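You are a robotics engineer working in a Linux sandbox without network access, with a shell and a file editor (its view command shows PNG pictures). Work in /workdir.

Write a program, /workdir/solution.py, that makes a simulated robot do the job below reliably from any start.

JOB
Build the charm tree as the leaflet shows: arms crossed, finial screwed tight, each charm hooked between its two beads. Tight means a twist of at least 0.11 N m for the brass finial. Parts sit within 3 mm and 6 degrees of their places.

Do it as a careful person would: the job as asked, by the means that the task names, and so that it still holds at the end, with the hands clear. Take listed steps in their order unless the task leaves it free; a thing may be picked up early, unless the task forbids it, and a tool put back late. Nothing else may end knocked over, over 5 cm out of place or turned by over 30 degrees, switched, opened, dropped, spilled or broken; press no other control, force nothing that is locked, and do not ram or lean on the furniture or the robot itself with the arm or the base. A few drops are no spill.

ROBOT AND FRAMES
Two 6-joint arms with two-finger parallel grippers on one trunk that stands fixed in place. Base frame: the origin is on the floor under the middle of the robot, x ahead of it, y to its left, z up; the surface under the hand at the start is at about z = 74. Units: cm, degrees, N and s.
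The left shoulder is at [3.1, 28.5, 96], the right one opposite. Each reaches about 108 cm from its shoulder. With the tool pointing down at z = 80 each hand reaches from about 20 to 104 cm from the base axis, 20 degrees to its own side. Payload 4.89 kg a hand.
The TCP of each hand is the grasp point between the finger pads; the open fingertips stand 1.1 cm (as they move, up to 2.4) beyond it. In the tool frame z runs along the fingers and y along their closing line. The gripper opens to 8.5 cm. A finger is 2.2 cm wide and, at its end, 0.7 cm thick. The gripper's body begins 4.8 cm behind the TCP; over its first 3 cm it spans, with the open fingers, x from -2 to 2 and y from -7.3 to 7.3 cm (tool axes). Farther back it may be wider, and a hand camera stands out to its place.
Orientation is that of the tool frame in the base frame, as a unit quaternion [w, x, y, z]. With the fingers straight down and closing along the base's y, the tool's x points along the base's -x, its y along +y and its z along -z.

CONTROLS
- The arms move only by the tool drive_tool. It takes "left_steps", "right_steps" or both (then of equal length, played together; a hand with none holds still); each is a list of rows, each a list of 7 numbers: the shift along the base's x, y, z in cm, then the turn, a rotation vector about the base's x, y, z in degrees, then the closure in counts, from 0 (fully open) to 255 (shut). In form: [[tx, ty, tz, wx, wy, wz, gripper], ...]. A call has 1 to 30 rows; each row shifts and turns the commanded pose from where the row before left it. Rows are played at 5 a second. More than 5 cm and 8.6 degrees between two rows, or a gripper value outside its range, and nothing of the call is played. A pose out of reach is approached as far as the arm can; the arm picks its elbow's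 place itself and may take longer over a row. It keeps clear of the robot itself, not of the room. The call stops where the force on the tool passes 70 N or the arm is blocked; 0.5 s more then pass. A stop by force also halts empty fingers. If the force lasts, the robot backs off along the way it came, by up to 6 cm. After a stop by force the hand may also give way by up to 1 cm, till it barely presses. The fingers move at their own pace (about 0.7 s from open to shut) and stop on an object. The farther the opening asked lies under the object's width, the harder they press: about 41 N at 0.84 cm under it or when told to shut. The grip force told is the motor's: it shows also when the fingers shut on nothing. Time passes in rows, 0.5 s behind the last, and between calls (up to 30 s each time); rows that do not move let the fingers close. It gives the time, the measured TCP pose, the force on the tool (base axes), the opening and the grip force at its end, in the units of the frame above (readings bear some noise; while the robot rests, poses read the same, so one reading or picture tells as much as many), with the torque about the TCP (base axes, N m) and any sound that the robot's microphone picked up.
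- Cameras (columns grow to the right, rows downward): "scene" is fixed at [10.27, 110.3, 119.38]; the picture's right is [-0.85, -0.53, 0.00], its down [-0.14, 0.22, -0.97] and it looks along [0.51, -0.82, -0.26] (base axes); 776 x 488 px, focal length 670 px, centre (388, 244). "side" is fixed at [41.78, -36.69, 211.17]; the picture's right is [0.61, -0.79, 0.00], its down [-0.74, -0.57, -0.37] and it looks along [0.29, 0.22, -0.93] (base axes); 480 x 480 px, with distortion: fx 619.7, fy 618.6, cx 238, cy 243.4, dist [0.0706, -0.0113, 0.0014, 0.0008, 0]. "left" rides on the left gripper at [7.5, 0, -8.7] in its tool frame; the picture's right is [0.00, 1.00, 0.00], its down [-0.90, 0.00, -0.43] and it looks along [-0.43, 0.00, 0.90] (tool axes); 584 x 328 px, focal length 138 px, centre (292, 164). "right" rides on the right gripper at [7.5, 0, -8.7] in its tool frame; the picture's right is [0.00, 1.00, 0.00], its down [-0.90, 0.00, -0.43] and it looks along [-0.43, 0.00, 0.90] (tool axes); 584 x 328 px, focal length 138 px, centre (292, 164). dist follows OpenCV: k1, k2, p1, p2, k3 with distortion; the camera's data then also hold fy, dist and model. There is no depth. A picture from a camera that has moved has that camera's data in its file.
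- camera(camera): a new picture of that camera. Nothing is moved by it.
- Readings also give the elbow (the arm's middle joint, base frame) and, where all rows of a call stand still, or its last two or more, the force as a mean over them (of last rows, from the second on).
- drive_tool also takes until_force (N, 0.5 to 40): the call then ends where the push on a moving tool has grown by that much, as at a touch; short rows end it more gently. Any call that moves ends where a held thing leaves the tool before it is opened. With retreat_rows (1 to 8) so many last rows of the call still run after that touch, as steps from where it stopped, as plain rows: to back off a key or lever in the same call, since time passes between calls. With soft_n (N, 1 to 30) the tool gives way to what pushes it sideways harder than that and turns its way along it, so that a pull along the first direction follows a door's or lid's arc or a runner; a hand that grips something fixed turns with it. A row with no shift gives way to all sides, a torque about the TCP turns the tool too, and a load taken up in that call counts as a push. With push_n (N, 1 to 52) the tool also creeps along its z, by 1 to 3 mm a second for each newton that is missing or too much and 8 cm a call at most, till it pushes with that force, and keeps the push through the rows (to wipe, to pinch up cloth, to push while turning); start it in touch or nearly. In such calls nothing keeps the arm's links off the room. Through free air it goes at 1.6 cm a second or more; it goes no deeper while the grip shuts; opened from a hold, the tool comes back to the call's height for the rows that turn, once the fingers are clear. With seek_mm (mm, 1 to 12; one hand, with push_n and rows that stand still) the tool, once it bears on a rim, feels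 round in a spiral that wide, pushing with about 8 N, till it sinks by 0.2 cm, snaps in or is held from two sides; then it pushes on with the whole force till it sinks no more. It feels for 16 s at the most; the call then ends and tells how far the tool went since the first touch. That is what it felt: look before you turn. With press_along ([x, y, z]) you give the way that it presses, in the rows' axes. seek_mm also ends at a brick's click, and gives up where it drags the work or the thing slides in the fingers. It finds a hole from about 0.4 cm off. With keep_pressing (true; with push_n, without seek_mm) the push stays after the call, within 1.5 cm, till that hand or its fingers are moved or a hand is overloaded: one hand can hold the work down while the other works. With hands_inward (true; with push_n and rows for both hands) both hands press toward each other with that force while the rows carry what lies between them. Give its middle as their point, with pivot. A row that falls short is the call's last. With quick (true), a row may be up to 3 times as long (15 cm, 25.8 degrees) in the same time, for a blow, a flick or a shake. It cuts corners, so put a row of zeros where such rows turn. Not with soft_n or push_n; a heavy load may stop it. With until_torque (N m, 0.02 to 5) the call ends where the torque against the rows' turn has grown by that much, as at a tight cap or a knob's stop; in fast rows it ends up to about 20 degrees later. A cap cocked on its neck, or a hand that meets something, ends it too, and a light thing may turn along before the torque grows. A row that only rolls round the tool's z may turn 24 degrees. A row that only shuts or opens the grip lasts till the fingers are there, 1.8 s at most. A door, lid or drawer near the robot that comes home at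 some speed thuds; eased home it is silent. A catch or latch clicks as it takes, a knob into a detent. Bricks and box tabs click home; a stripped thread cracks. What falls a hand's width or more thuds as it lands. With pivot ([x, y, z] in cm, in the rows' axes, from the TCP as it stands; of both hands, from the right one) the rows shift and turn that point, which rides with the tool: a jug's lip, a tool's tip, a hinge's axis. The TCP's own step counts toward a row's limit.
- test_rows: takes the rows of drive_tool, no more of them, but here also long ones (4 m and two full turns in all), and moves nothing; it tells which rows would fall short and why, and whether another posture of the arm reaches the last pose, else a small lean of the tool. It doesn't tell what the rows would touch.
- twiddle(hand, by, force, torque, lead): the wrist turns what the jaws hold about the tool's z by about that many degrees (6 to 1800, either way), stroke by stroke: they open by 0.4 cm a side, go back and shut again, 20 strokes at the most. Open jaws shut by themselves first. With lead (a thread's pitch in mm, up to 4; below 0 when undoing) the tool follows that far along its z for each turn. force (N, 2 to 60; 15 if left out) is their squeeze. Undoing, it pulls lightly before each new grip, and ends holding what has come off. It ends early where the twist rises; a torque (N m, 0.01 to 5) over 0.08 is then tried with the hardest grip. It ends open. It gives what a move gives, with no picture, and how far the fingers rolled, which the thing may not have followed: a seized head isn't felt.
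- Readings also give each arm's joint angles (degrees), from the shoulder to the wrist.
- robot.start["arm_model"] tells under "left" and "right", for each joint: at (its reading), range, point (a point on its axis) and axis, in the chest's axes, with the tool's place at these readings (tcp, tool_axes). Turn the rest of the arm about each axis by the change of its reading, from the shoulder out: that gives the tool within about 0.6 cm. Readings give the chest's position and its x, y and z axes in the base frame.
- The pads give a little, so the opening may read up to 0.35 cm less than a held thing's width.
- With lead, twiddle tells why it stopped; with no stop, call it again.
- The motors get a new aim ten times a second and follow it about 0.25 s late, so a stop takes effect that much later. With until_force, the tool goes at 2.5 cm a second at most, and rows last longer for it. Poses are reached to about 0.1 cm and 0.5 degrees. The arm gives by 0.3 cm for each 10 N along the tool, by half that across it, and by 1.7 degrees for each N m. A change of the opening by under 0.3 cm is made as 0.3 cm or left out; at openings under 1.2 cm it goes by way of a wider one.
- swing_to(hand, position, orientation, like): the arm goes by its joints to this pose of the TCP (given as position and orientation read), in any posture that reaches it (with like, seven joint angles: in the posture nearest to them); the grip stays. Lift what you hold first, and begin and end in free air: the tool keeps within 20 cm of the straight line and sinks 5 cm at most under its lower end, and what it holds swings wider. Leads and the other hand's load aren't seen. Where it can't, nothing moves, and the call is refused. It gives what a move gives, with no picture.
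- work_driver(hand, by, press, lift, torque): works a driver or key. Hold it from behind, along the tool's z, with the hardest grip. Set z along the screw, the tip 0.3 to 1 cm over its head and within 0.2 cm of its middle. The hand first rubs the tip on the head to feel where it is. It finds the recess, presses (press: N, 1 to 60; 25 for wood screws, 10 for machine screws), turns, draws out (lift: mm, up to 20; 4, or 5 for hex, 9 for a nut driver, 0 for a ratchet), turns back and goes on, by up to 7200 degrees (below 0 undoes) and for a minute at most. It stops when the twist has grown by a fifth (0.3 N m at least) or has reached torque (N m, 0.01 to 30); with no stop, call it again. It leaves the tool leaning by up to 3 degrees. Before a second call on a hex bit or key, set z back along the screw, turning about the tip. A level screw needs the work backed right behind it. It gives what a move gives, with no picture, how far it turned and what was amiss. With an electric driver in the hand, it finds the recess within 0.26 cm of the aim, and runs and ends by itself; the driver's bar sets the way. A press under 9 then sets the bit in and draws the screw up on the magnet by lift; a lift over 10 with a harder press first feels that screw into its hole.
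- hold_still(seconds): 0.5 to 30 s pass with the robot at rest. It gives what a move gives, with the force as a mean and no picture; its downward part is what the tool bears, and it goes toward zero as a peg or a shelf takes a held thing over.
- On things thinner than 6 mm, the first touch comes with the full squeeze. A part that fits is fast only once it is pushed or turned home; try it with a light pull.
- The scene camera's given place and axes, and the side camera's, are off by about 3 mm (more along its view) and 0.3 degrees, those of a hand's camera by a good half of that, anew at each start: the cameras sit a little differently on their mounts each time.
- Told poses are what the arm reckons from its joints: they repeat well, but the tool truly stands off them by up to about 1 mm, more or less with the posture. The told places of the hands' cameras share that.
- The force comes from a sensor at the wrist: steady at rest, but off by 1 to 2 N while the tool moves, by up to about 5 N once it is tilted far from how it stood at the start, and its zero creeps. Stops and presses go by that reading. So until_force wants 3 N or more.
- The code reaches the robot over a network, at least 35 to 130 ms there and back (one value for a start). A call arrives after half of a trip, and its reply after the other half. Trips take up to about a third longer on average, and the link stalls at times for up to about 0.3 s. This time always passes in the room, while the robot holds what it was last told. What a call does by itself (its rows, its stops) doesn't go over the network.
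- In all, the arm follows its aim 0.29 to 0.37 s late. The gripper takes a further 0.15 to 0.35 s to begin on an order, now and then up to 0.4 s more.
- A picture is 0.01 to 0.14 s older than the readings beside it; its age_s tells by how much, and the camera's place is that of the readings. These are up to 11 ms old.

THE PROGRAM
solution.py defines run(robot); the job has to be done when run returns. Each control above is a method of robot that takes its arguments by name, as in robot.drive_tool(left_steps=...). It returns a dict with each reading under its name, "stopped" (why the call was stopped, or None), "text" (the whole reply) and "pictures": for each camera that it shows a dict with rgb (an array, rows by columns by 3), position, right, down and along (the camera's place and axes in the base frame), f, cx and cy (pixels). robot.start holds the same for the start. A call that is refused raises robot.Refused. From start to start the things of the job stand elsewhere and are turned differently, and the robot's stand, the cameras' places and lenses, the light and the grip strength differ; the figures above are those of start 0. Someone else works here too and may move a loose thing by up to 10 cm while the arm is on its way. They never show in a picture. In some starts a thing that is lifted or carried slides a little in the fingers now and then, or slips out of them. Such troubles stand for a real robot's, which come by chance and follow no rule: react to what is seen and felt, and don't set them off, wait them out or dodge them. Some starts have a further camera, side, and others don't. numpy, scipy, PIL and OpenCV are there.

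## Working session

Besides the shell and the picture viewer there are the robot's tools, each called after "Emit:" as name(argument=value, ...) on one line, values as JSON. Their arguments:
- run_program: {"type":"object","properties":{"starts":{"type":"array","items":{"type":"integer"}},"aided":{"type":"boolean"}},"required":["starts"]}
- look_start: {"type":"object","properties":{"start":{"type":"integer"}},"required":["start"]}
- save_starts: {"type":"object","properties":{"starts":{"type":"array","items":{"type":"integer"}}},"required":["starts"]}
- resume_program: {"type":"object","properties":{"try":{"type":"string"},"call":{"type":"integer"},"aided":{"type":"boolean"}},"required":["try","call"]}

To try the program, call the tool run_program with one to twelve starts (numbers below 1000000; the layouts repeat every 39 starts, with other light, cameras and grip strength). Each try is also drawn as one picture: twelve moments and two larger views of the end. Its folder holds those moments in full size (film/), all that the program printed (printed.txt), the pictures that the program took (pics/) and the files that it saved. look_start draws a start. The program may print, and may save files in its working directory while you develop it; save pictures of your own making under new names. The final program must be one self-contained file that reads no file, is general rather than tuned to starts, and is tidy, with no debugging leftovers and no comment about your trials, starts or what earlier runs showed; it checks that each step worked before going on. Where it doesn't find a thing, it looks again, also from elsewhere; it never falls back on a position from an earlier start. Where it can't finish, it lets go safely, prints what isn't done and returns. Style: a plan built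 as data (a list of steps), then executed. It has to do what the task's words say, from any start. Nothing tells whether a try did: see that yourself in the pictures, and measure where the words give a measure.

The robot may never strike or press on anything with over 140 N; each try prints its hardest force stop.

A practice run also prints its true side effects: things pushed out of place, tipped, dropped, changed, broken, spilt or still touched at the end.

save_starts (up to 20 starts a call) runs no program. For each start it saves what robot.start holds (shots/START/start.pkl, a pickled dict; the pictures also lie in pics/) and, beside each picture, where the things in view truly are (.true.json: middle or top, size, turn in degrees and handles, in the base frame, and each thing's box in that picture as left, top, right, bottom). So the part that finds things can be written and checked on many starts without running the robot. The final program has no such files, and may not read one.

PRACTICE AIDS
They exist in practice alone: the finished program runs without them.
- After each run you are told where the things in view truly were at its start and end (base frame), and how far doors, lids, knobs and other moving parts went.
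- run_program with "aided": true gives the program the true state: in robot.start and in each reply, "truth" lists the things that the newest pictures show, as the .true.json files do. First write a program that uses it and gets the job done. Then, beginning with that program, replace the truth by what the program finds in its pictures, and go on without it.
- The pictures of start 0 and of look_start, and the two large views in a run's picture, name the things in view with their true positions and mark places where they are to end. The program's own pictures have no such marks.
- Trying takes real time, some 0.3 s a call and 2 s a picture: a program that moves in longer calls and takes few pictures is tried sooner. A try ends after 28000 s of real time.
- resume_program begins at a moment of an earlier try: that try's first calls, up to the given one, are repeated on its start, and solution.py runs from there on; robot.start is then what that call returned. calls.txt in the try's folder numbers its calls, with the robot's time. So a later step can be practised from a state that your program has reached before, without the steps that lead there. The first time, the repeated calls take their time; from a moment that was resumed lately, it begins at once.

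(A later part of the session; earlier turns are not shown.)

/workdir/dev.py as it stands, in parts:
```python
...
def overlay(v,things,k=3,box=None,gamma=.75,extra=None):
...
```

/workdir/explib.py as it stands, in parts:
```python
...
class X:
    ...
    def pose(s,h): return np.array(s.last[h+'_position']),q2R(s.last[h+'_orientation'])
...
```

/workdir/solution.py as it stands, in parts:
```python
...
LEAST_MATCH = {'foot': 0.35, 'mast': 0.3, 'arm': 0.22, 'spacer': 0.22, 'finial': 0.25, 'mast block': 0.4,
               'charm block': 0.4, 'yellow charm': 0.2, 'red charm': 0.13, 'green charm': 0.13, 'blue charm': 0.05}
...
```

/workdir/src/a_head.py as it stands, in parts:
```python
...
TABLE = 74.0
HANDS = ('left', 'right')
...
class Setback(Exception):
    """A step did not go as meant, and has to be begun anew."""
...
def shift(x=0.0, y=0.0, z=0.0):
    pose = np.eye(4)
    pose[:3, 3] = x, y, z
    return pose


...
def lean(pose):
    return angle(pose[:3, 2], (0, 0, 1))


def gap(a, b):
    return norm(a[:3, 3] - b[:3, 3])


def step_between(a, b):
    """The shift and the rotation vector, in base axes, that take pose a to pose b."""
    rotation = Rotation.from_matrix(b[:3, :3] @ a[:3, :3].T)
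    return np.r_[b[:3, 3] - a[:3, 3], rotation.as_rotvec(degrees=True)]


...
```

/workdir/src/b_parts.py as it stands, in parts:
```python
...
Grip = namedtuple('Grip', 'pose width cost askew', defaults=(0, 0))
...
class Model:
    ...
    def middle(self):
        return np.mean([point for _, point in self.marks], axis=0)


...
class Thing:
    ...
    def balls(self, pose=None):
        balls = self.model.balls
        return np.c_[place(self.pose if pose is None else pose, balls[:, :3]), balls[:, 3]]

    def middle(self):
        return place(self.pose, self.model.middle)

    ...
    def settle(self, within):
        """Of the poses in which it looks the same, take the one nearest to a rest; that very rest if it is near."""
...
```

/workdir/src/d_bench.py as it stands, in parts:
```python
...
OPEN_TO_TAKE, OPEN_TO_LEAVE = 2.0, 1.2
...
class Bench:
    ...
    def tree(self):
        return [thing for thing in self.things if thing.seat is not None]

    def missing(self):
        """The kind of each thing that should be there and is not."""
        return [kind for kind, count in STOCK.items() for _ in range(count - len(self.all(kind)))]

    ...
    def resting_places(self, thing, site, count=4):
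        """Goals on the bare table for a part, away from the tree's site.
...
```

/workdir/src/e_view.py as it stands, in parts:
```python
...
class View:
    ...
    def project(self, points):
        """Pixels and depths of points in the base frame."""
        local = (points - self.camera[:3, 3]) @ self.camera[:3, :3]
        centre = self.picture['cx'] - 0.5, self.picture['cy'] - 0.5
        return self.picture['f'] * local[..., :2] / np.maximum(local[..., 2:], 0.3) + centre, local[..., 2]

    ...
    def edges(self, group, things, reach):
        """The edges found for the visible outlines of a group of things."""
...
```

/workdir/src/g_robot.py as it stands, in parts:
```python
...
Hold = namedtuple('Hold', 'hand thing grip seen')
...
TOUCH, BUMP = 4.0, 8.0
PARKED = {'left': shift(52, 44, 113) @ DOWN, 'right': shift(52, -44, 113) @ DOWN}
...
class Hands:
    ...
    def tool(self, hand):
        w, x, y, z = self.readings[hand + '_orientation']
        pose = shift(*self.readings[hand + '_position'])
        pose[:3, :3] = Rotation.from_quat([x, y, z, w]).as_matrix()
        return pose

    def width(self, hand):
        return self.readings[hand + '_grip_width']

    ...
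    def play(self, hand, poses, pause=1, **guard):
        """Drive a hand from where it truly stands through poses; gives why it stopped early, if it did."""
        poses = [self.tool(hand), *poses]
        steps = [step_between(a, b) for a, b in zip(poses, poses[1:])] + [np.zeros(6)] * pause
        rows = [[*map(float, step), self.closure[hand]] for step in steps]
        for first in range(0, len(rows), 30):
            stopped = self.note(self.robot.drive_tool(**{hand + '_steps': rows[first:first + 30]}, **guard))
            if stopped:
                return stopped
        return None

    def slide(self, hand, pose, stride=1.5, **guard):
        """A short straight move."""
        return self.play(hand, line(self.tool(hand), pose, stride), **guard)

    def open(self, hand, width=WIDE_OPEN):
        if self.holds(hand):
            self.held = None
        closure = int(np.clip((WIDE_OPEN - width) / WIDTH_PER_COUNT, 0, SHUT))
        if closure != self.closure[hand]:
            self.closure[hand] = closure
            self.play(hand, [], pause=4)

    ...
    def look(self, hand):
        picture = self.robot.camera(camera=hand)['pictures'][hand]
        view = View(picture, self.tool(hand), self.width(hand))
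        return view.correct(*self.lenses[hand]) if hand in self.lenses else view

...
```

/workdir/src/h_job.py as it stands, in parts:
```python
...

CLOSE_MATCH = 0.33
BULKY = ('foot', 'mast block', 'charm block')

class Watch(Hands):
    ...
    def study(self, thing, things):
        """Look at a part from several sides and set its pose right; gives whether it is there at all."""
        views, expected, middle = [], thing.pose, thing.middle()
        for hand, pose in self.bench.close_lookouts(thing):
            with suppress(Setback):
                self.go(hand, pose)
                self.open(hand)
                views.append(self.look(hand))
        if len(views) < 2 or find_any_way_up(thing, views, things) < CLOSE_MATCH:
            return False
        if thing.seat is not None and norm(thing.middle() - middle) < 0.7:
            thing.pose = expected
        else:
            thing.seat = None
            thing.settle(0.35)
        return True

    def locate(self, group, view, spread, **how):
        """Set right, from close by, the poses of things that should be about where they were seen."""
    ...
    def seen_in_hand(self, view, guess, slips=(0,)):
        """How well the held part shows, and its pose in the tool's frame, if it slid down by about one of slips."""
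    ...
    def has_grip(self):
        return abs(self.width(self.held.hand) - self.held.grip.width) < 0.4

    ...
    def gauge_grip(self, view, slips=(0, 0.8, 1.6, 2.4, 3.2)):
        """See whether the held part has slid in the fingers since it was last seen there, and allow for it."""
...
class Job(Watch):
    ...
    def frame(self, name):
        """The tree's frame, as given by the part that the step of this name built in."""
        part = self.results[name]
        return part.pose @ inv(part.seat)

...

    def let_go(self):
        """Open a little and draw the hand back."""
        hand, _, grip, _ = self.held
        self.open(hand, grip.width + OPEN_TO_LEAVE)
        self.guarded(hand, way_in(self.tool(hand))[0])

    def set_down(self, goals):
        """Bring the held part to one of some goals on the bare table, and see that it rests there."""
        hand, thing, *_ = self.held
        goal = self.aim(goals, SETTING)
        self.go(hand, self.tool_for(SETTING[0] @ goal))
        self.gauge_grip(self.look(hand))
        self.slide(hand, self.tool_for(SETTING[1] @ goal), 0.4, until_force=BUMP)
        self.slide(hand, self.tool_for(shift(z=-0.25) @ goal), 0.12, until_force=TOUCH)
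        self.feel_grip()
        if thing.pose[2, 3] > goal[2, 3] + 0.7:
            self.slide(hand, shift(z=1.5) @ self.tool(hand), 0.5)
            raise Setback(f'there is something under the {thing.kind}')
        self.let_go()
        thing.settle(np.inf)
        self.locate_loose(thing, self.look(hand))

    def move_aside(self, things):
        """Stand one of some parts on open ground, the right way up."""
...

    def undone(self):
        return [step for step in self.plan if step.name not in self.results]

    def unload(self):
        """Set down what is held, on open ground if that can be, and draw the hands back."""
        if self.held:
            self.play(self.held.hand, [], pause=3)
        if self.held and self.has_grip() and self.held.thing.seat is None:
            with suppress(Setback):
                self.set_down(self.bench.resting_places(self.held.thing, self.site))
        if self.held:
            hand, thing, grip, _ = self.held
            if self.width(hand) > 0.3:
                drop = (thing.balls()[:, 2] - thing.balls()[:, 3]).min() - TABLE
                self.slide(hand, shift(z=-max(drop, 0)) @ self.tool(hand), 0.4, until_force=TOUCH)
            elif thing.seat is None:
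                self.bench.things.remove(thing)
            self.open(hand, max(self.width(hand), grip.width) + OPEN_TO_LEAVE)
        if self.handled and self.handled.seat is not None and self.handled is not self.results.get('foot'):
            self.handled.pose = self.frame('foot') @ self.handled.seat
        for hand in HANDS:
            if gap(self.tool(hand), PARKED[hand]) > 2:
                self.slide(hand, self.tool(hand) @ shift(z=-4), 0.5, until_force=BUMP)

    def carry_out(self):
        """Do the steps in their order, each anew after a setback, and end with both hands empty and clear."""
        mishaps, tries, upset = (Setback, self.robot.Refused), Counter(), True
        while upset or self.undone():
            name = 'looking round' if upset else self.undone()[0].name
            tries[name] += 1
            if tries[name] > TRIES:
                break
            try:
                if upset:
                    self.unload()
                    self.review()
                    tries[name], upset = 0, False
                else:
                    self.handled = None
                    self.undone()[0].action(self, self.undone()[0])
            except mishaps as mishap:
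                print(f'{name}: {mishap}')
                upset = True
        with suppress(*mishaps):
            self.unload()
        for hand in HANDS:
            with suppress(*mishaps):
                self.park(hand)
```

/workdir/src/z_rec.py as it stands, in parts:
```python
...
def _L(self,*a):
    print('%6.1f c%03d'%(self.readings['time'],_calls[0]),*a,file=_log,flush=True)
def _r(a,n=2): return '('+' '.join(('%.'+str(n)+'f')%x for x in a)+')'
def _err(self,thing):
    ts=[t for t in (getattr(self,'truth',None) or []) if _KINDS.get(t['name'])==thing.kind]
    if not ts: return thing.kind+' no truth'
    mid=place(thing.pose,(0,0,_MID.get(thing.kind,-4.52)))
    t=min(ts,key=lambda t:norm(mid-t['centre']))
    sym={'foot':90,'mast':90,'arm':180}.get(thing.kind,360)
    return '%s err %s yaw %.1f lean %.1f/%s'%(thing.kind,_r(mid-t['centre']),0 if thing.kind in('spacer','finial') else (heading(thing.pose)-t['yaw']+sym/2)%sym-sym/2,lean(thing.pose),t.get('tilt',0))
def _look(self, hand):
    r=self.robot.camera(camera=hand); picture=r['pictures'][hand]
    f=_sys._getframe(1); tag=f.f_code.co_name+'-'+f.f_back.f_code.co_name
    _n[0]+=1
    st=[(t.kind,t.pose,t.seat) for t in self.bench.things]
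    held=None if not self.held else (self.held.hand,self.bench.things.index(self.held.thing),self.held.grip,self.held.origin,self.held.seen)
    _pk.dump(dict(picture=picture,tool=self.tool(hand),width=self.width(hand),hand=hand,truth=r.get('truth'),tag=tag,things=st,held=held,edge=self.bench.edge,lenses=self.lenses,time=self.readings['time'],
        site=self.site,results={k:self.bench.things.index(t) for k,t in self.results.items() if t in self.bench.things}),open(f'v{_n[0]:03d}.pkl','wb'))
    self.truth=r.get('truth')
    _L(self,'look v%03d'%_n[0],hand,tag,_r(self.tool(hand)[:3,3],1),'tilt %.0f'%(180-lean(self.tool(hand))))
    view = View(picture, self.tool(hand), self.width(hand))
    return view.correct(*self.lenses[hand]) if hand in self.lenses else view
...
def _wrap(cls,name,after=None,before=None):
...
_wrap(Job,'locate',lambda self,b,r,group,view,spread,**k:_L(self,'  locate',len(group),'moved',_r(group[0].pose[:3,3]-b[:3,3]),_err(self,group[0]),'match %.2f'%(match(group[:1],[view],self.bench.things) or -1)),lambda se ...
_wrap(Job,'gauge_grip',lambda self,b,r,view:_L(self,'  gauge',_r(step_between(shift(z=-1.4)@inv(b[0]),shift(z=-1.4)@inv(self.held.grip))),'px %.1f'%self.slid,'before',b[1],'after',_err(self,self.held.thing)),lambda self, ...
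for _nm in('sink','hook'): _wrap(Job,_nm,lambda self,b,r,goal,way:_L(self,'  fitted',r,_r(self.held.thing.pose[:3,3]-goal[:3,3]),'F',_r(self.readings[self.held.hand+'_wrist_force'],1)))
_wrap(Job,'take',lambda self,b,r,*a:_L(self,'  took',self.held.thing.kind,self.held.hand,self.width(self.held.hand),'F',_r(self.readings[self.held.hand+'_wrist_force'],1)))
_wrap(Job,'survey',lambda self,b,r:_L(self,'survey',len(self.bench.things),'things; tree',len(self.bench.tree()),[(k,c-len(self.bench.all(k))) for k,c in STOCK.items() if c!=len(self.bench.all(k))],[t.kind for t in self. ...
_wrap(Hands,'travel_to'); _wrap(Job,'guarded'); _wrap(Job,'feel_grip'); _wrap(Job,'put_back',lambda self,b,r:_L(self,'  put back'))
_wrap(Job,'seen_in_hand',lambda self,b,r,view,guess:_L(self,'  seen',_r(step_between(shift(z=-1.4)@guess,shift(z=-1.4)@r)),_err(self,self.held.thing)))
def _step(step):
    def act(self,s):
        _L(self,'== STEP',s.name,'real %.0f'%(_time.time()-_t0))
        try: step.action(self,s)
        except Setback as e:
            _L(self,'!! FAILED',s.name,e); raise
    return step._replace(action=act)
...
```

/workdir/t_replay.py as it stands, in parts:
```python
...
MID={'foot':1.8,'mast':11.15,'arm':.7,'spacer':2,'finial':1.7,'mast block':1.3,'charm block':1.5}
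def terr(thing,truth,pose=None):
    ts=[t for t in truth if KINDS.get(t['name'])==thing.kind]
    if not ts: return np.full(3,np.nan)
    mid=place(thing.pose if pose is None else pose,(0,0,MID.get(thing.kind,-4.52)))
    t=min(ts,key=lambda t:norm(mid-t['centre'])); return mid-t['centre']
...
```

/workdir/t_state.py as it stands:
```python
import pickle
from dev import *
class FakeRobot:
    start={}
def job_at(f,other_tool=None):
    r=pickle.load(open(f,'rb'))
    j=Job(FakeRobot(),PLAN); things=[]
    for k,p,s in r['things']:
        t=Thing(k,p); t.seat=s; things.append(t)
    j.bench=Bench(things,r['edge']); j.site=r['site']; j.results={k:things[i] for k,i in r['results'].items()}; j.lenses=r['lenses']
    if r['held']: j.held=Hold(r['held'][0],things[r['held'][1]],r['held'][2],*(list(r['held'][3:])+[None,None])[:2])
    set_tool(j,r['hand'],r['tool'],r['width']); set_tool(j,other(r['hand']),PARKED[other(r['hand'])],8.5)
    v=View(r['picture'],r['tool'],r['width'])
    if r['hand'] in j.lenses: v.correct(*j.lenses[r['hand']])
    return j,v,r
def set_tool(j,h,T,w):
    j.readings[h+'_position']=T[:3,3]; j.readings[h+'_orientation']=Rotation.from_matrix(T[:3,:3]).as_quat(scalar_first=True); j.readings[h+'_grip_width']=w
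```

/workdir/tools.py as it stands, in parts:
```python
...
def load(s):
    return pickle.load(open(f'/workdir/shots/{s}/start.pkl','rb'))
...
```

```bash
cd /workdir && python3 - <<'EOF'
p='/workdir/src/h_job.py'; s=open(p).read()
def rep(a,b,n=1):
    global s
    assert s.count(a)>=1,a
    s=s.replace(a,b)
rep("CLOSE_MATCH = 0.33\n","")
rep("find_any_way_up(thing, views, things) < CLOSE_MATCH:","find_any_way_up(thing, views, things) < 0.2 + LEAST_MATCH[thing.kind] / 2:")
rep("norm(thing.middle() - middle) < 0.7:\n            thing.pose = expected","norm((thing.middle() - middle) / (0.7, 0.7, 1.4)) < 1:\n            thing.pose = expected")
rep('''    def let_go(self):
        """Open a little and draw the hand back."""
        hand, _, grip, _ = self.held
        self.open(hand, grip.width + OPEN_TO_LEAVE)
''','''    def let_go(self, pose):
        """Open a little, which leaves the part in a pose, and draw the hand back."""
        hand, thing, grip, _ = self.held
        self.open(hand, max(self.width(hand), grip.width) + OPEN_TO_LEAVE)
        thing.pose = pose
''')
rep("        self.let_go()\n        thing.settle(np.inf)","        self.let_go(thing.pose)\n        thing.settle(np.inf)")
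rep('''        self.let_go()
        thing.pose = self.frame(step.on) @ seat
        self.locate([thing], self.look(hand), (0.2, 0.2, 0.2, 0, 0, 0), reaches=(3, 1.5))
        thing.pose = self.frame(step.on) @ seat
''','''        self.let_go(goal)
        self.locate([thing], self.look(hand), (0.2, 0.2, 0.2, 0, 0, 0), reaches=(3, 1.5))
        thing.pose = goal
''')
old=s[s.index("    def undone(self):"):s.index("    def carry_out(self):")]
rep(old,'''    def undone(self):
        return [step for step in self.plan if self.results.get(step.name) not in self.bench.tree()]

    def unload(self):
        """Empty the hands and draw them back. What is held goes onto open ground, or else straight down."""
        if self.held:
            self.play(self.held.hand, [], pause=3)
        if self.held and self.held.thing.seat is None and self.has_grip():
            with suppress(Setback):
                self.set_down(self.bench.resting_places(self.held.thing, self.site))
        if self.held:
            hand, thing, *_ = self.held
            if thing.seat is not None:
                step = next(step for step in self.plan if self.results.get(step.name) is thing)
                self.let_go(self.frame(step.on) @ thing.seat)
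            elif self.width(hand) > 0.3:
                height = (thing.balls()[:, 2] - thing.balls()[:, 3]).min() - TABLE
                self.slide(hand, shift(z=-max(height, 0)) @ self.tool(hand), 0.4, until_force=TOUCH)
                self.let_go(thing.pose)
            else:
                self.bench.things.remove(thing)
                self.let_go(thing.pose)
        for hand in HANDS:
            if gap(self.tool(hand), PARKED[hand]) > 2:
                self.slide(hand, self.tool(hand) @ shift(z=-3), 0.5, until_force=BUMP)

''')
open(p,'w').write(s)
p='/workdir/src/g_robot.py'; s=open(p).read()
rep('''            if stopped:
                return stopped
        return None
''','''            if stopped and self.held and 'left the tool' in stopped:
                raise Setback(f'the {self.held.thing.kind} has slipped out')
            if stopped:
                return stopped
        return None
''')
open(p,'w').write(s)

p='/workdir/src/z_rec.py'; s=open(p).read()
rep("held=None if not self.held else (self.held.hand,self.bench.things.index(self.held.thing),self.held.grip,self.held.origin,self.held.seen)",
    "held=None if not self.held else (self.held.hand,self.bench.things.index(self.held.thing),self.held.grip.pose,self.held.grip.width,self.held.seen)")
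old=s[s.index("_wrap(Job,'gauge_grip'"):s.index("for _nm in('sink','hook')")]
rep(old,'''_wrap(Job,'gauge_grip',lambda self,b,r,view,*a:_L(self,'  gauge',_r(self.held.thing.middle()-b[0]),'turn %.1f'%step_between(inv(b[2]),inv(self.held.grip.pose))[4],'before',b[1],'after',_err(self,self.held.thing)),lambda self,view,*a:(self.held.thing.middle(),_err(self,self.held.thing),self.held.grip.pose))
''')
old=s[s.index("_wrap(Job,'survey'"):s.index("def _step(step):")]
rep(old,'''_wrap(Job,'survey',lambda self,b,r:_L(self,'survey',len(self.bench.things),'things; tree',len(self.bench.tree()),self.bench.missing(),[t.kind for t in self.bench.things if lean(t.pose)>20]))
_wrap(Job,'study',lambda self,b,r,thing,things:_L(self,'  study',r,'seat' if thing.seat is not None else 'loose',_r(b,1),_r(thing.middle(),1),_err(self,thing),'match %.2f'%_last[0]),lambda self,thing,things:thing.middle())
_last=[0]; _fawu=find_any_way_up
def find_any_way_up(*a):
    _last[0]=_fawu(*a); return _last[0]
_wrap(Hands,'travel_to'); _wrap(Hands,'guarded'); _wrap(Job,'feel_grip'); _wrap(Job,'unload'); _wrap(Job,'aim')
_wrap(Job,'set_down',lambda self,b,r,goals:_L(self,'  set down'))
_wrap(Job,'choose',lambda self,b,r,things,*a,**k:_L(self,'  choose',[t.kind for t in things],k,None if r is None else '%s cost %.1f lean %.0f tilt %.0f'%(r.hand,r.cost,lean(r.thing.pose),180-lean(r.grip.pose)),'%.1fs'%(_time.time()-b)),lambda self,*a,**k:_time.time())
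_wrap(Job,'seen_in_hand',lambda self,b,r,view,guess,*a:_L(self,'  seen',_r(step_between(shift(z=-1.4)@guess,shift(z=-1.4)@r[1])),'match %.2f'%r[0],_err(self,self.held.thing)))
''')
rep("_wrap(Job,'take',lambda self,b,r,*a:","_wrap(Job,'take',lambda self,b,r,*a:")
open(p,'w').write(s)

p='/workdir/t_state.py'; s=open(p).read()
rep("    if r['held']: j.held=Hold(r['held'][0],things[r['held'][1]],r['held'][2],*(list(r['held'][3:])+[None,None])[:2])\n",
"""    if r['held']:
        h=list(r['held'])+[None,None]; j.held=Hold(h[0],things[h[1]],Grip(h[2],h[3] if np.isscalar(h[3]) else r['width']),h[4])
""")
open(p,'w').write(s)
EOF
cat > t_gauge.py <<'EOF'
from t_state import *
from t_replay import terr,MID
import glob,sys,time
np.set_printoptions(precision=2,suppress=True,linewidth=200)
out={}; T=0;n=0
for folder in sys.argv[1:]:
    last=None
    for f in sorted(glob.glob(folder+'/v[0-9]*.pkl'))[6:]:
        r=pickle.load(open(f,'rb'))
        if not r['held'] or not r['truth']: continue
        j,v,r=job_at(f); t=j.held.thing; tag=r['tag'].split('-')[0]
        if r['held'][4] is None:
            e0=terr(t,r['truth']); true=shift(*-e0)@t.pose; ref=inv(r['tool'])@true
            m0,last=j.seen_in_hand(v,ref); cur=ref
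        elif last is not None:
            t0=time.time()
            j.held=j.held._replace(grip=j.held.grip._replace(pose=inv(cur),width=r['width']),seen=last); t.pose=r['tool']@cur
            e1=terr(t,r['truth'])
            m,_=j.seen_in_hand(v,last,(0,.8,1.6,2.4,3.2))
            j.gauge_grip(v); last=j.held.seen; cur=inv(j.held.grip.pose)
            e2=terr(t,r['truth']); T+=time.time()-t0;n+=2
            out.setdefault(t.kind.split()[-1],[]).append((norm(e1[:2]),e1[2],norm(e2[:2]),e2[2],m/m0))
            if norm(e2)>0.25 or norm(e1)>0.25 or m/m0<.75: print(f[5:],t.kind,'before',e1,'after',e2,'lean %.1f'%lean(t.pose),'m %.2f/%.2f'%(m,m0))
for k,a in out.items():
    a=np.array(a); print(k,len(a),'rms',np.sqrt(np.nanmean(a[:,:4]**2,0)),'ratio',np.percentile(a[:,4],[0,5,50]))
print(T/n)
EOF
export OMP_NUM_THREADS=1; time python3 t_gauge.py runs/013_start*[0-9]
```

```text
013_start1/v024.pkl mast before [ 0.09 -0.8   2.34] after [ 0.08 -0.79  0.13] lean 1.3 m 0.03/0.70
013_start1/v025.pkl mast before [ 0.18 -1.23  0.46] after [ 0.18 -1.24  0.35] lean 0.4 m 0.02/0.70
013_start1/v026.pkl mast before [ 1.67 -0.89  0.44] after [ 1.67 -0.89  0.44] lean 0.9 m 0.04/0.70
013_start10/v035.pkl finial before [-0.09  0.02 -0.01] after [-0.09  0.02 -0.01] lean 0.2 m 0.42/0.60
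013_start11/v020.pkl arm before [-0.08 -0.    0.41] after [-0.   -0.01  0.06] lean 0.6 m 0.60/0.51
013_start11/v030.pkl arm before [-0.02  0.01  0.46] after [-0.04  0.04 -0.03] lean 0.5 m 0.59/0.56
013_start11/v072.pkl blue charm before [0.04 0.02 0.26] after [0.04 0.02 0.26] lean 0.4 m 0.44/0.44
013_start12/v033.pkl spacer before [ 0.   -0.03 -0.03] after [ 0.04 -0.04 -0.3 ] lean 0.6 m 0.52/0.64
013_start13/v025.pkl spacer before [-0.04  0.01 -0.02] after [-0.2  -0.23 -0.43] lean 0.5 m 0.38/0.34
013_start13/v062.pkl green charm before [-0.23 -0.09 -0.03] after [-0.23 -0.09 -0.03] lean 0.3 m 0.53/0.51
013_start14/v035.pkl finial before [-0.02 -0.04 -0.01] after [-0.03 -0.03 -0.14] lean 0.4 m 0.33/0.47
013_start14/v036.pkl finial before [-0.04 -0.06 -0.15] after [-0.04 -0.06 -0.15] lean 0.1 m 0.35/0.47
013_start14/v043.pkl yellow charm before [ 0.1  -0.04  0.52] after [-0.01 -0.02  0.33] lean 1.1 m 0.36/0.38
013_start14/v053.pkl red charm before [ 0.02 -0.12  0.37] after [ 0.04 -0.07  0.05] lean 0.4 m 0.39/0.51
013_start14/v058.pkl red charm before [-0.05  0.06  0.27] after [ 0.04  0.03 -0.09] lean 2.1 m 0.41/0.36
013_start2/v033.pkl spacer before [ 0.07 -0.06 -0.01] after [ 0.09 -0.08 -0.38] lean 0.4 m 0.57/0.53
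013_start2/v050.pkl yellow charm before [-0.01  0.04  0.06] after [-0.01  0.04  0.06] lean 0.2 m 0.31/0.45
013_start2/v055.pkl yellow charm before [ 0.15 -0.05  0.22] after [0.04 0.02 0.28] lean 1.4 m 0.38/0.40
013_start3/v010.pkl foot before [-0.08  0.05  0.35] after [-0.07  0.02  0.  ] lean 0.7 m 0.68/0.67
013_start3/v025.pkl spacer before [ 0.02  0.   -0.01] after [ 0.04 -0.06 -0.21] lean 0.3 m 0.52/0.70
013_start5/v029.pkl arm before [0.04 0.03 0.25] after [-0.03 -0.04  0.03] lean 0.8 m 0.58/0.57
013_start5/v051.pkl yellow charm before [ 0.03 -0.02 -0.06] after [-0.04 -0.08 -1.95] lean 0.5 m 0.41/0.36
013_start5/v056.pkl yellow charm before [-0.04 -0.02  0.  ] after [-0.04 -0.02  0.  ] lean 0.1 m 0.27/0.38
013_start6/v047.pkl yellow charm before [-0.01  0.04  0.05] after [-0.07  0.03  0.25] lean 0.4 m 0.41/0.42
013_start6/v057.pkl red charm before [ 0.14 -0.06 -0.07] after [ 0.25 -0.04  0.1 ] lean 1.1 m 0.23/0.26
013_start7/v025.pkl spacer before [-0.03  0.   -0.02] after [ 0.01 -0.01 -0.31] lean 0.8 m 0.50/0.57
013_start8/v020.pkl arm before [-0.01 -0.04  0.25] after [-0.07 -0.09 -0.05] lean 0.2 m 0.58/0.61
013_start8/v025.pkl spacer before [0.02 0.07 0.05] after [ 0.2   0.02 -0.5 ] lean 1.0 m 0.50/0.65
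013_start8/v035.pkl finial before [-0.05  0.08  0.02] after [-0.09  0.08 -0.3 ] lean 0.2 m 0.54/0.47
013_start8/v052.pkl red charm before [ 0.11 -0.03  0.38] after [ 0.11 -0.03  0.38] lean 0.4 m 0.44/0.50
foot 12 rms [0.08 0.11 0.08 0.04] ratio [0.98 0.99 1.  ]
mast 14 rms [0.64 0.65 0.65 0.16] ratio [0.03 0.04 0.98]
arm 22 rms [0.06 0.17 0.06 0.06] ratio [0.83 0.89 1.02]
spacer 11 rms [0.08 0.03 0.14 0.27] ratio [0.75 0.76 1.04]
finial 12 rms [0.06 0.05 0.07 0.11] ratio [0.7  0.7  0.94]
charm 92 rms [0.1  0.1  0.1  0.22] ratio [0.69 0.77 0.98]
0.21051465441112868
real	1m21.548s
user	1m19.643s
sys	0m0.605s
```

```bash
cd /workdir && cat t_ov.py t_zoom.py | head -40; export OMP_NUM_THREADS=1; python3 t_ov.py 2 runs/013_start1/v023.pkl runs/013_start1/v024.pkl
```

```text
import sys
from t_state import *
ims=[]
for f in sys.argv[2:]:
    j,v,r=job_at(f); k=int(sys.argv[1])
    ims.append(overlay(v,j.bench.things,k,None if k<3 else (146,0,438,300)))
n=2 if len(ims)>1 else 1
if len(ims)%n: ims.append(ims[0]*0)
cv2.imwrite('v/a.png',np.vstack([np.hstack(ims[i:i+n]) for i in range(0,len(ims),n)])[...,::-1])
"""t_zoom.py kind tagprefix folders... : zoomed crops around a thing with the model at its TRUE place"""
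import sys,glob
from t_replay import *
kind,tag,held=sys.argv[1],sys.argv[2],int(sys.argv[3]); ims=[]; half=int(sys.argv[4]); k=int(sys.argv[5])
for folder in sys.argv[6:]:
    n=0
    for f in sorted(glob.glob(folder+'/v[0-9]*.pkl'))[6:]:
        j,v,r=job_at(f)
        if not r['tag'].startswith(tag) or bool(j.held)!=bool(held): continue
        p=place(r['tool'],(0,0,3))
        t=j.held.thing if held else min([t for t in j.bench.things if 'block' not in t.kind],key=lambda t:(norm(t.balls()[:,:3]-p,axis=1)).min())
        if not t.kind.endswith(kind): continue
        t.pose=shift(*-terr(t,r['truth']))@t.pose
        c=v.project(place(t.pose,(0,0,MID.get(t.kind,-4.52))))[0].astype(int); c=np.clip(c,half,(583-half,327-half))
        box=(c[0]-half,c[1]-half,c[0]+half,c[1]+half)
        ims.append(overlay(v,[t],k,box,gamma=.6)); n+=1
        if n>=2: break
w=1500//(2*half*k)
while len(ims)%w: ims.append(ims[0]*0)
cv2.imwrite('v/a.png',np.vstack([np.hstack(ims[i:i+w]) for i in range(0,len(ims),w)])[...,::-1])
```

View /workdir/v/a.png

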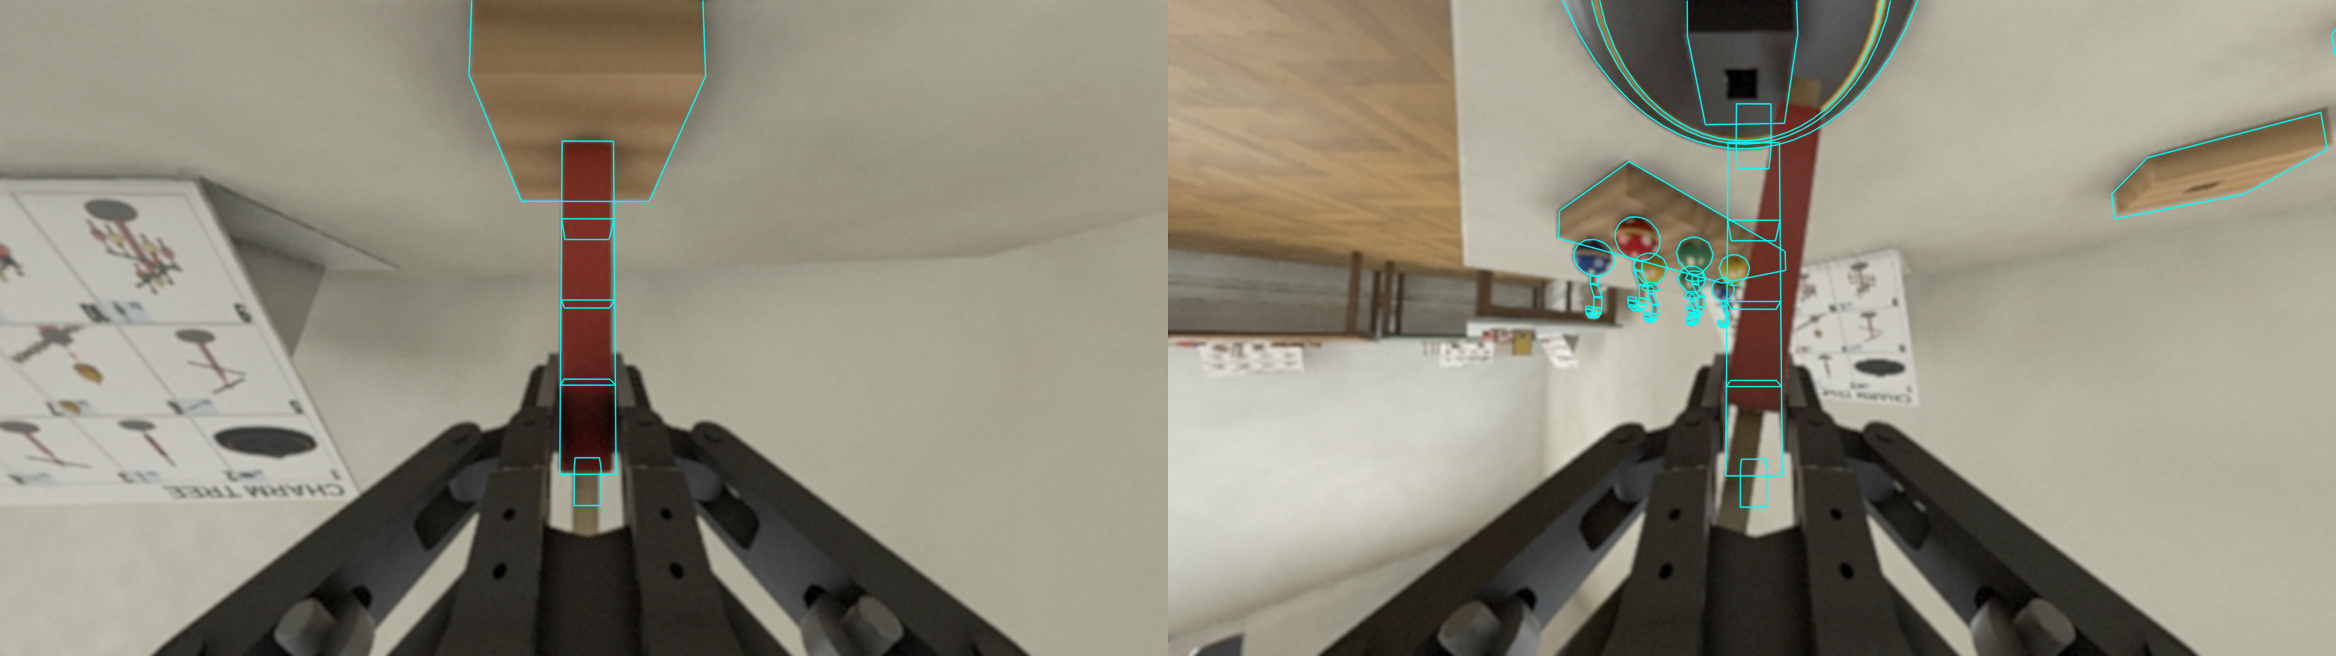

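```bash
cd /workdir && cat > t1.py <<'EOF'
from t_state import *
from t_replay import terr
import sys
np.set_printoptions(precision=2,suppress=True,linewidth=200)
ims=[]
for f in sys.argv[1:]:
    k=int(f[-7:-4])
    for g in (f[:-7]+'%03d.pkl'%(k-1),f):
        j,v,r=job_at(g); t=j.held.thing
        t.pose=shift(*-terr(t,r['truth']))@t.pose; ref=inv(v.tool)@t.pose
        m,seen=j.seen_in_hand(v,ref)
        print(g,'m %.2f'%m,(v.tool@seen)[:3,3]-t.pose[:3,3],'tilt %.0f'%(180-lean(v.tool)))
        c=v.project(t.middle())[0].astype(int)
        ex=[(e.targets[e.weights>.5],(255,255,0)) for e in v.edges([t],j.bench.things,3)]
        ims.append(overlay(v,[t],5,(c[0]-38,c[1]-38,c[0]+38,c[1]+38),gamma=.6,extra=ex))
while len(ims)%4: ims.append(ims[0]*0)
cv2.imwrite('v/a.png',np.vstack([np.hstack(ims[i:i+4]) for i in range(0,len(ims),4)])[...,::-1])
EOF
export OMP_NUM_THREADS=1; python3 t1.py runs/013_start12/v033.pkl runs/013_start13/v025.pkl runs/013_start2/v033.pkl runs/013_start8/v025.pkl runs/013_start8/v035.pkl runs/013_start14/v035.pkl
```

```text
runs/013_start12/v032.pkl m 0.64 [ 0.02 -0.01  0.06] tilt 0
runs/013_start12/v033.pkl m 0.51 [ 0.05 -0.02 -0.24] tilt 0
runs/013_start13/v024.pkl m 0.34 [ 0.04 -0.03 -0.18] tilt 50
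runs/013_start13/v025.pkl m 0.30 [-0.02 -0.02  0.25] tilt 50
runs/013_start2/v032.pkl m 0.53 [0.01 0.01 0.05] tilt 0
runs/013_start2/v033.pkl m 0.52 [ 0.04 -0.03 -0.24] tilt 0
runs/013_start8/v024.pkl m 0.65 [ 0.02 -0.02  0.03] tilt 0
runs/013_start8/v025.pkl m 0.48 [ 0.06 -0.   -0.26] tilt 0
runs/013_start8/v034.pkl m 0.47 [-0.08  0.09  0.1 ] tilt 20
runs/013_start8/v035.pkl m 0.53 [ 0.    0.   -0.18] tilt 20
runs/013_start14/v034.pkl m 0.47 [ 0.01 -0.01  0.02] tilt 20
runs/013_start14/v035.pkl m 0.31 [-0.02  0.01 -0.1 ] tilt 20
```

View /workdir/v/a.png

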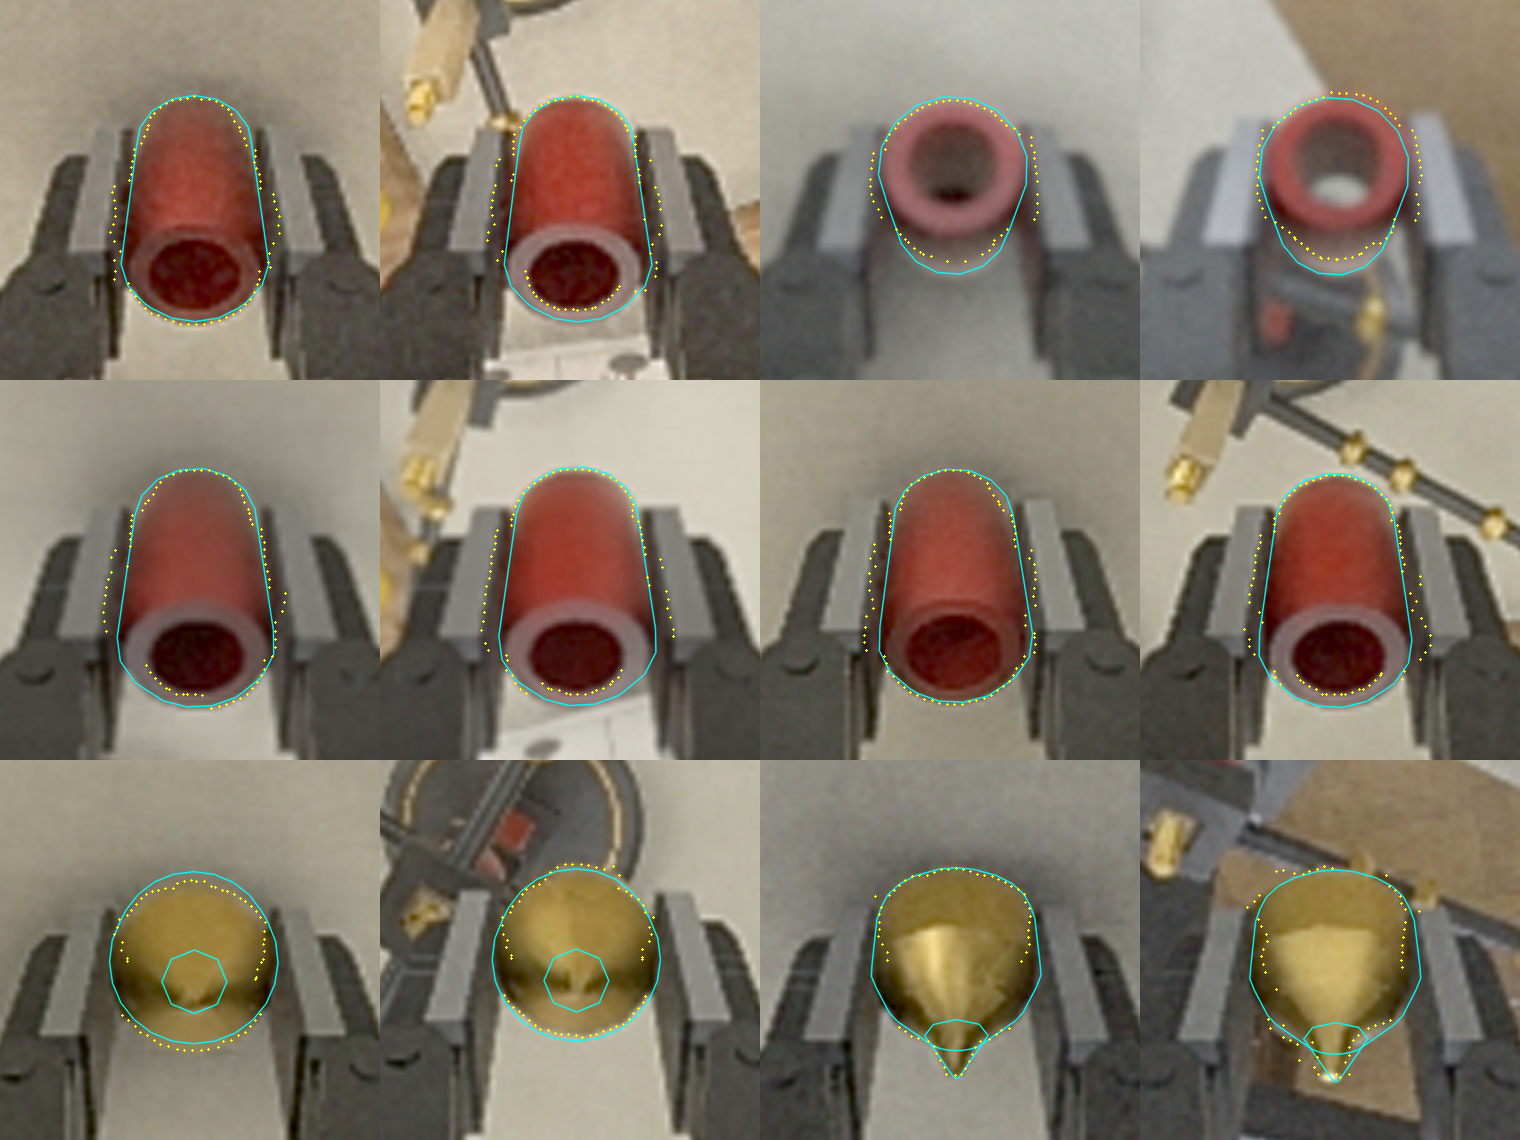

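```bash
cd /workdir && for d in runs/013_start*[0-9]; do echo $d; awk '/== STEP finial real/{p=1} /== STEP finial tight/{p=0} p' $d/log.txt | grep -E "stop:|fitted" | sed -E "s/.*\| \[\] //" | awk '{ if ($3=="fitted") printf "%s %s\n",$4,$7; else printf "%s%s ",$3,$6 }' | tr -d "'(),"; done; grep -h "look" runs/013_start*[0-9]/log.txt | head -0; for d in runs/013_start*[0-9]; do awk '/== STEP finial real/{p=1} /== STEP finial tight/{p=0} p' $d/log.txt | grep -E "locate 5" | cut -c1-150; done
```

```text
runs/013_start1
runs/013_start10
2.197.98 1.798.01 2.198.02 1.898.01 2.498.00 2.198.01 1.897.52 True 0.62
runs/013_start11
1.797.99 1.197.49 True 0.59
runs/013_start12
0.998.02 0.997.51 True 0.61
runs/013_start13
1.097.49 True 0.59
runs/013_start14
1.897.82 1.297.83 0.997.82 0.697.80 1.097.83 1.497.82 1.897.81 1.497.80 1.297.82 1.297.79 1.697.83 0.897.79 1.497.83 False 2.20
1.197.81 True 0.41
runs/013_start2
0.797.49 True 0.59
runs/013_start3
1.797.47 True 0.57
runs/013_start5
2.397.45 True 0.55
runs/013_start6
0.897.49 True 0.59
runs/013_start7
1.097.46 True 0.56
runs/013_start8
0.497.45 True 0.55
 287.8 c128   locate 5 moved (0.12 0.15 0.00) mast err (-0.06 0.22 0.05) yaw -0.3 lean 0.1/0 match 0.78
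 241.9 c111   locate 5 moved (-0.07 -0.10 0.00) mast err (-0.01 -0.05 0.05) yaw -0.5 lean 0.2/0 match 0.81
 280.3 c133   locate 5 moved (0.04 -0.14 -0.00) mast err (-0.14 -0.15 0.05) yaw 0.3 lean 0.2/0 match 0.73
 279.1 c134   locate 5 moved (-0.01 -0.11 0.00) mast err (0.01 -0.06 0.05) yaw 1.1 lean 0.2/0 match 0.71
 254.3 c113   locate 5 moved (0.02 0.07 -0.00) mast err (0.03 0.06 0.05) yaw 0.3 lean 0.1/0 match 0.72
 322.4 c156   locate 5 moved (0.00 0.02 -0.00) mast err (0.03 0.06 0.05) yaw 0.3 lean 0.0/0 match 0.75
 316.7 c135   locate 5 moved (-0.01 -0.04 -0.00) mast err (0.09 -0.03 0.05) yaw 0.7 lean 0.2/0 match 0.65
 263.4 c120   locate 5 moved (0.09 0.13 0.00) mast err (0.03 0.04 0.05) yaw -0.2 lean 0.1/0 match 0.77
 305.6 c140   locate 5 moved (0.02 -0.01 -0.00) mast err (-0.04 -0.01 0.05) yaw -0.7 lean 0.1/0 match -1.00
 241.6 c114   locate 5 moved (-0.04 -0.01 -0.00) mast err (0.16 0.09 0.05) yaw -0.3 lean 0.1/0 match 0.78
 231.2 c111   locate 5 moved (0.01 0.01 0.00) mast err (-0.04 -0.06 0.05) yaw -0.0 lean 0.1/0 match 0.85
 262.3 c121   locate 5 moved (-0.04 0.00 0.00) mast err (-0.05 -0.01 0.05) yaw -0.1 lean 0.1/0 match 0.62
```

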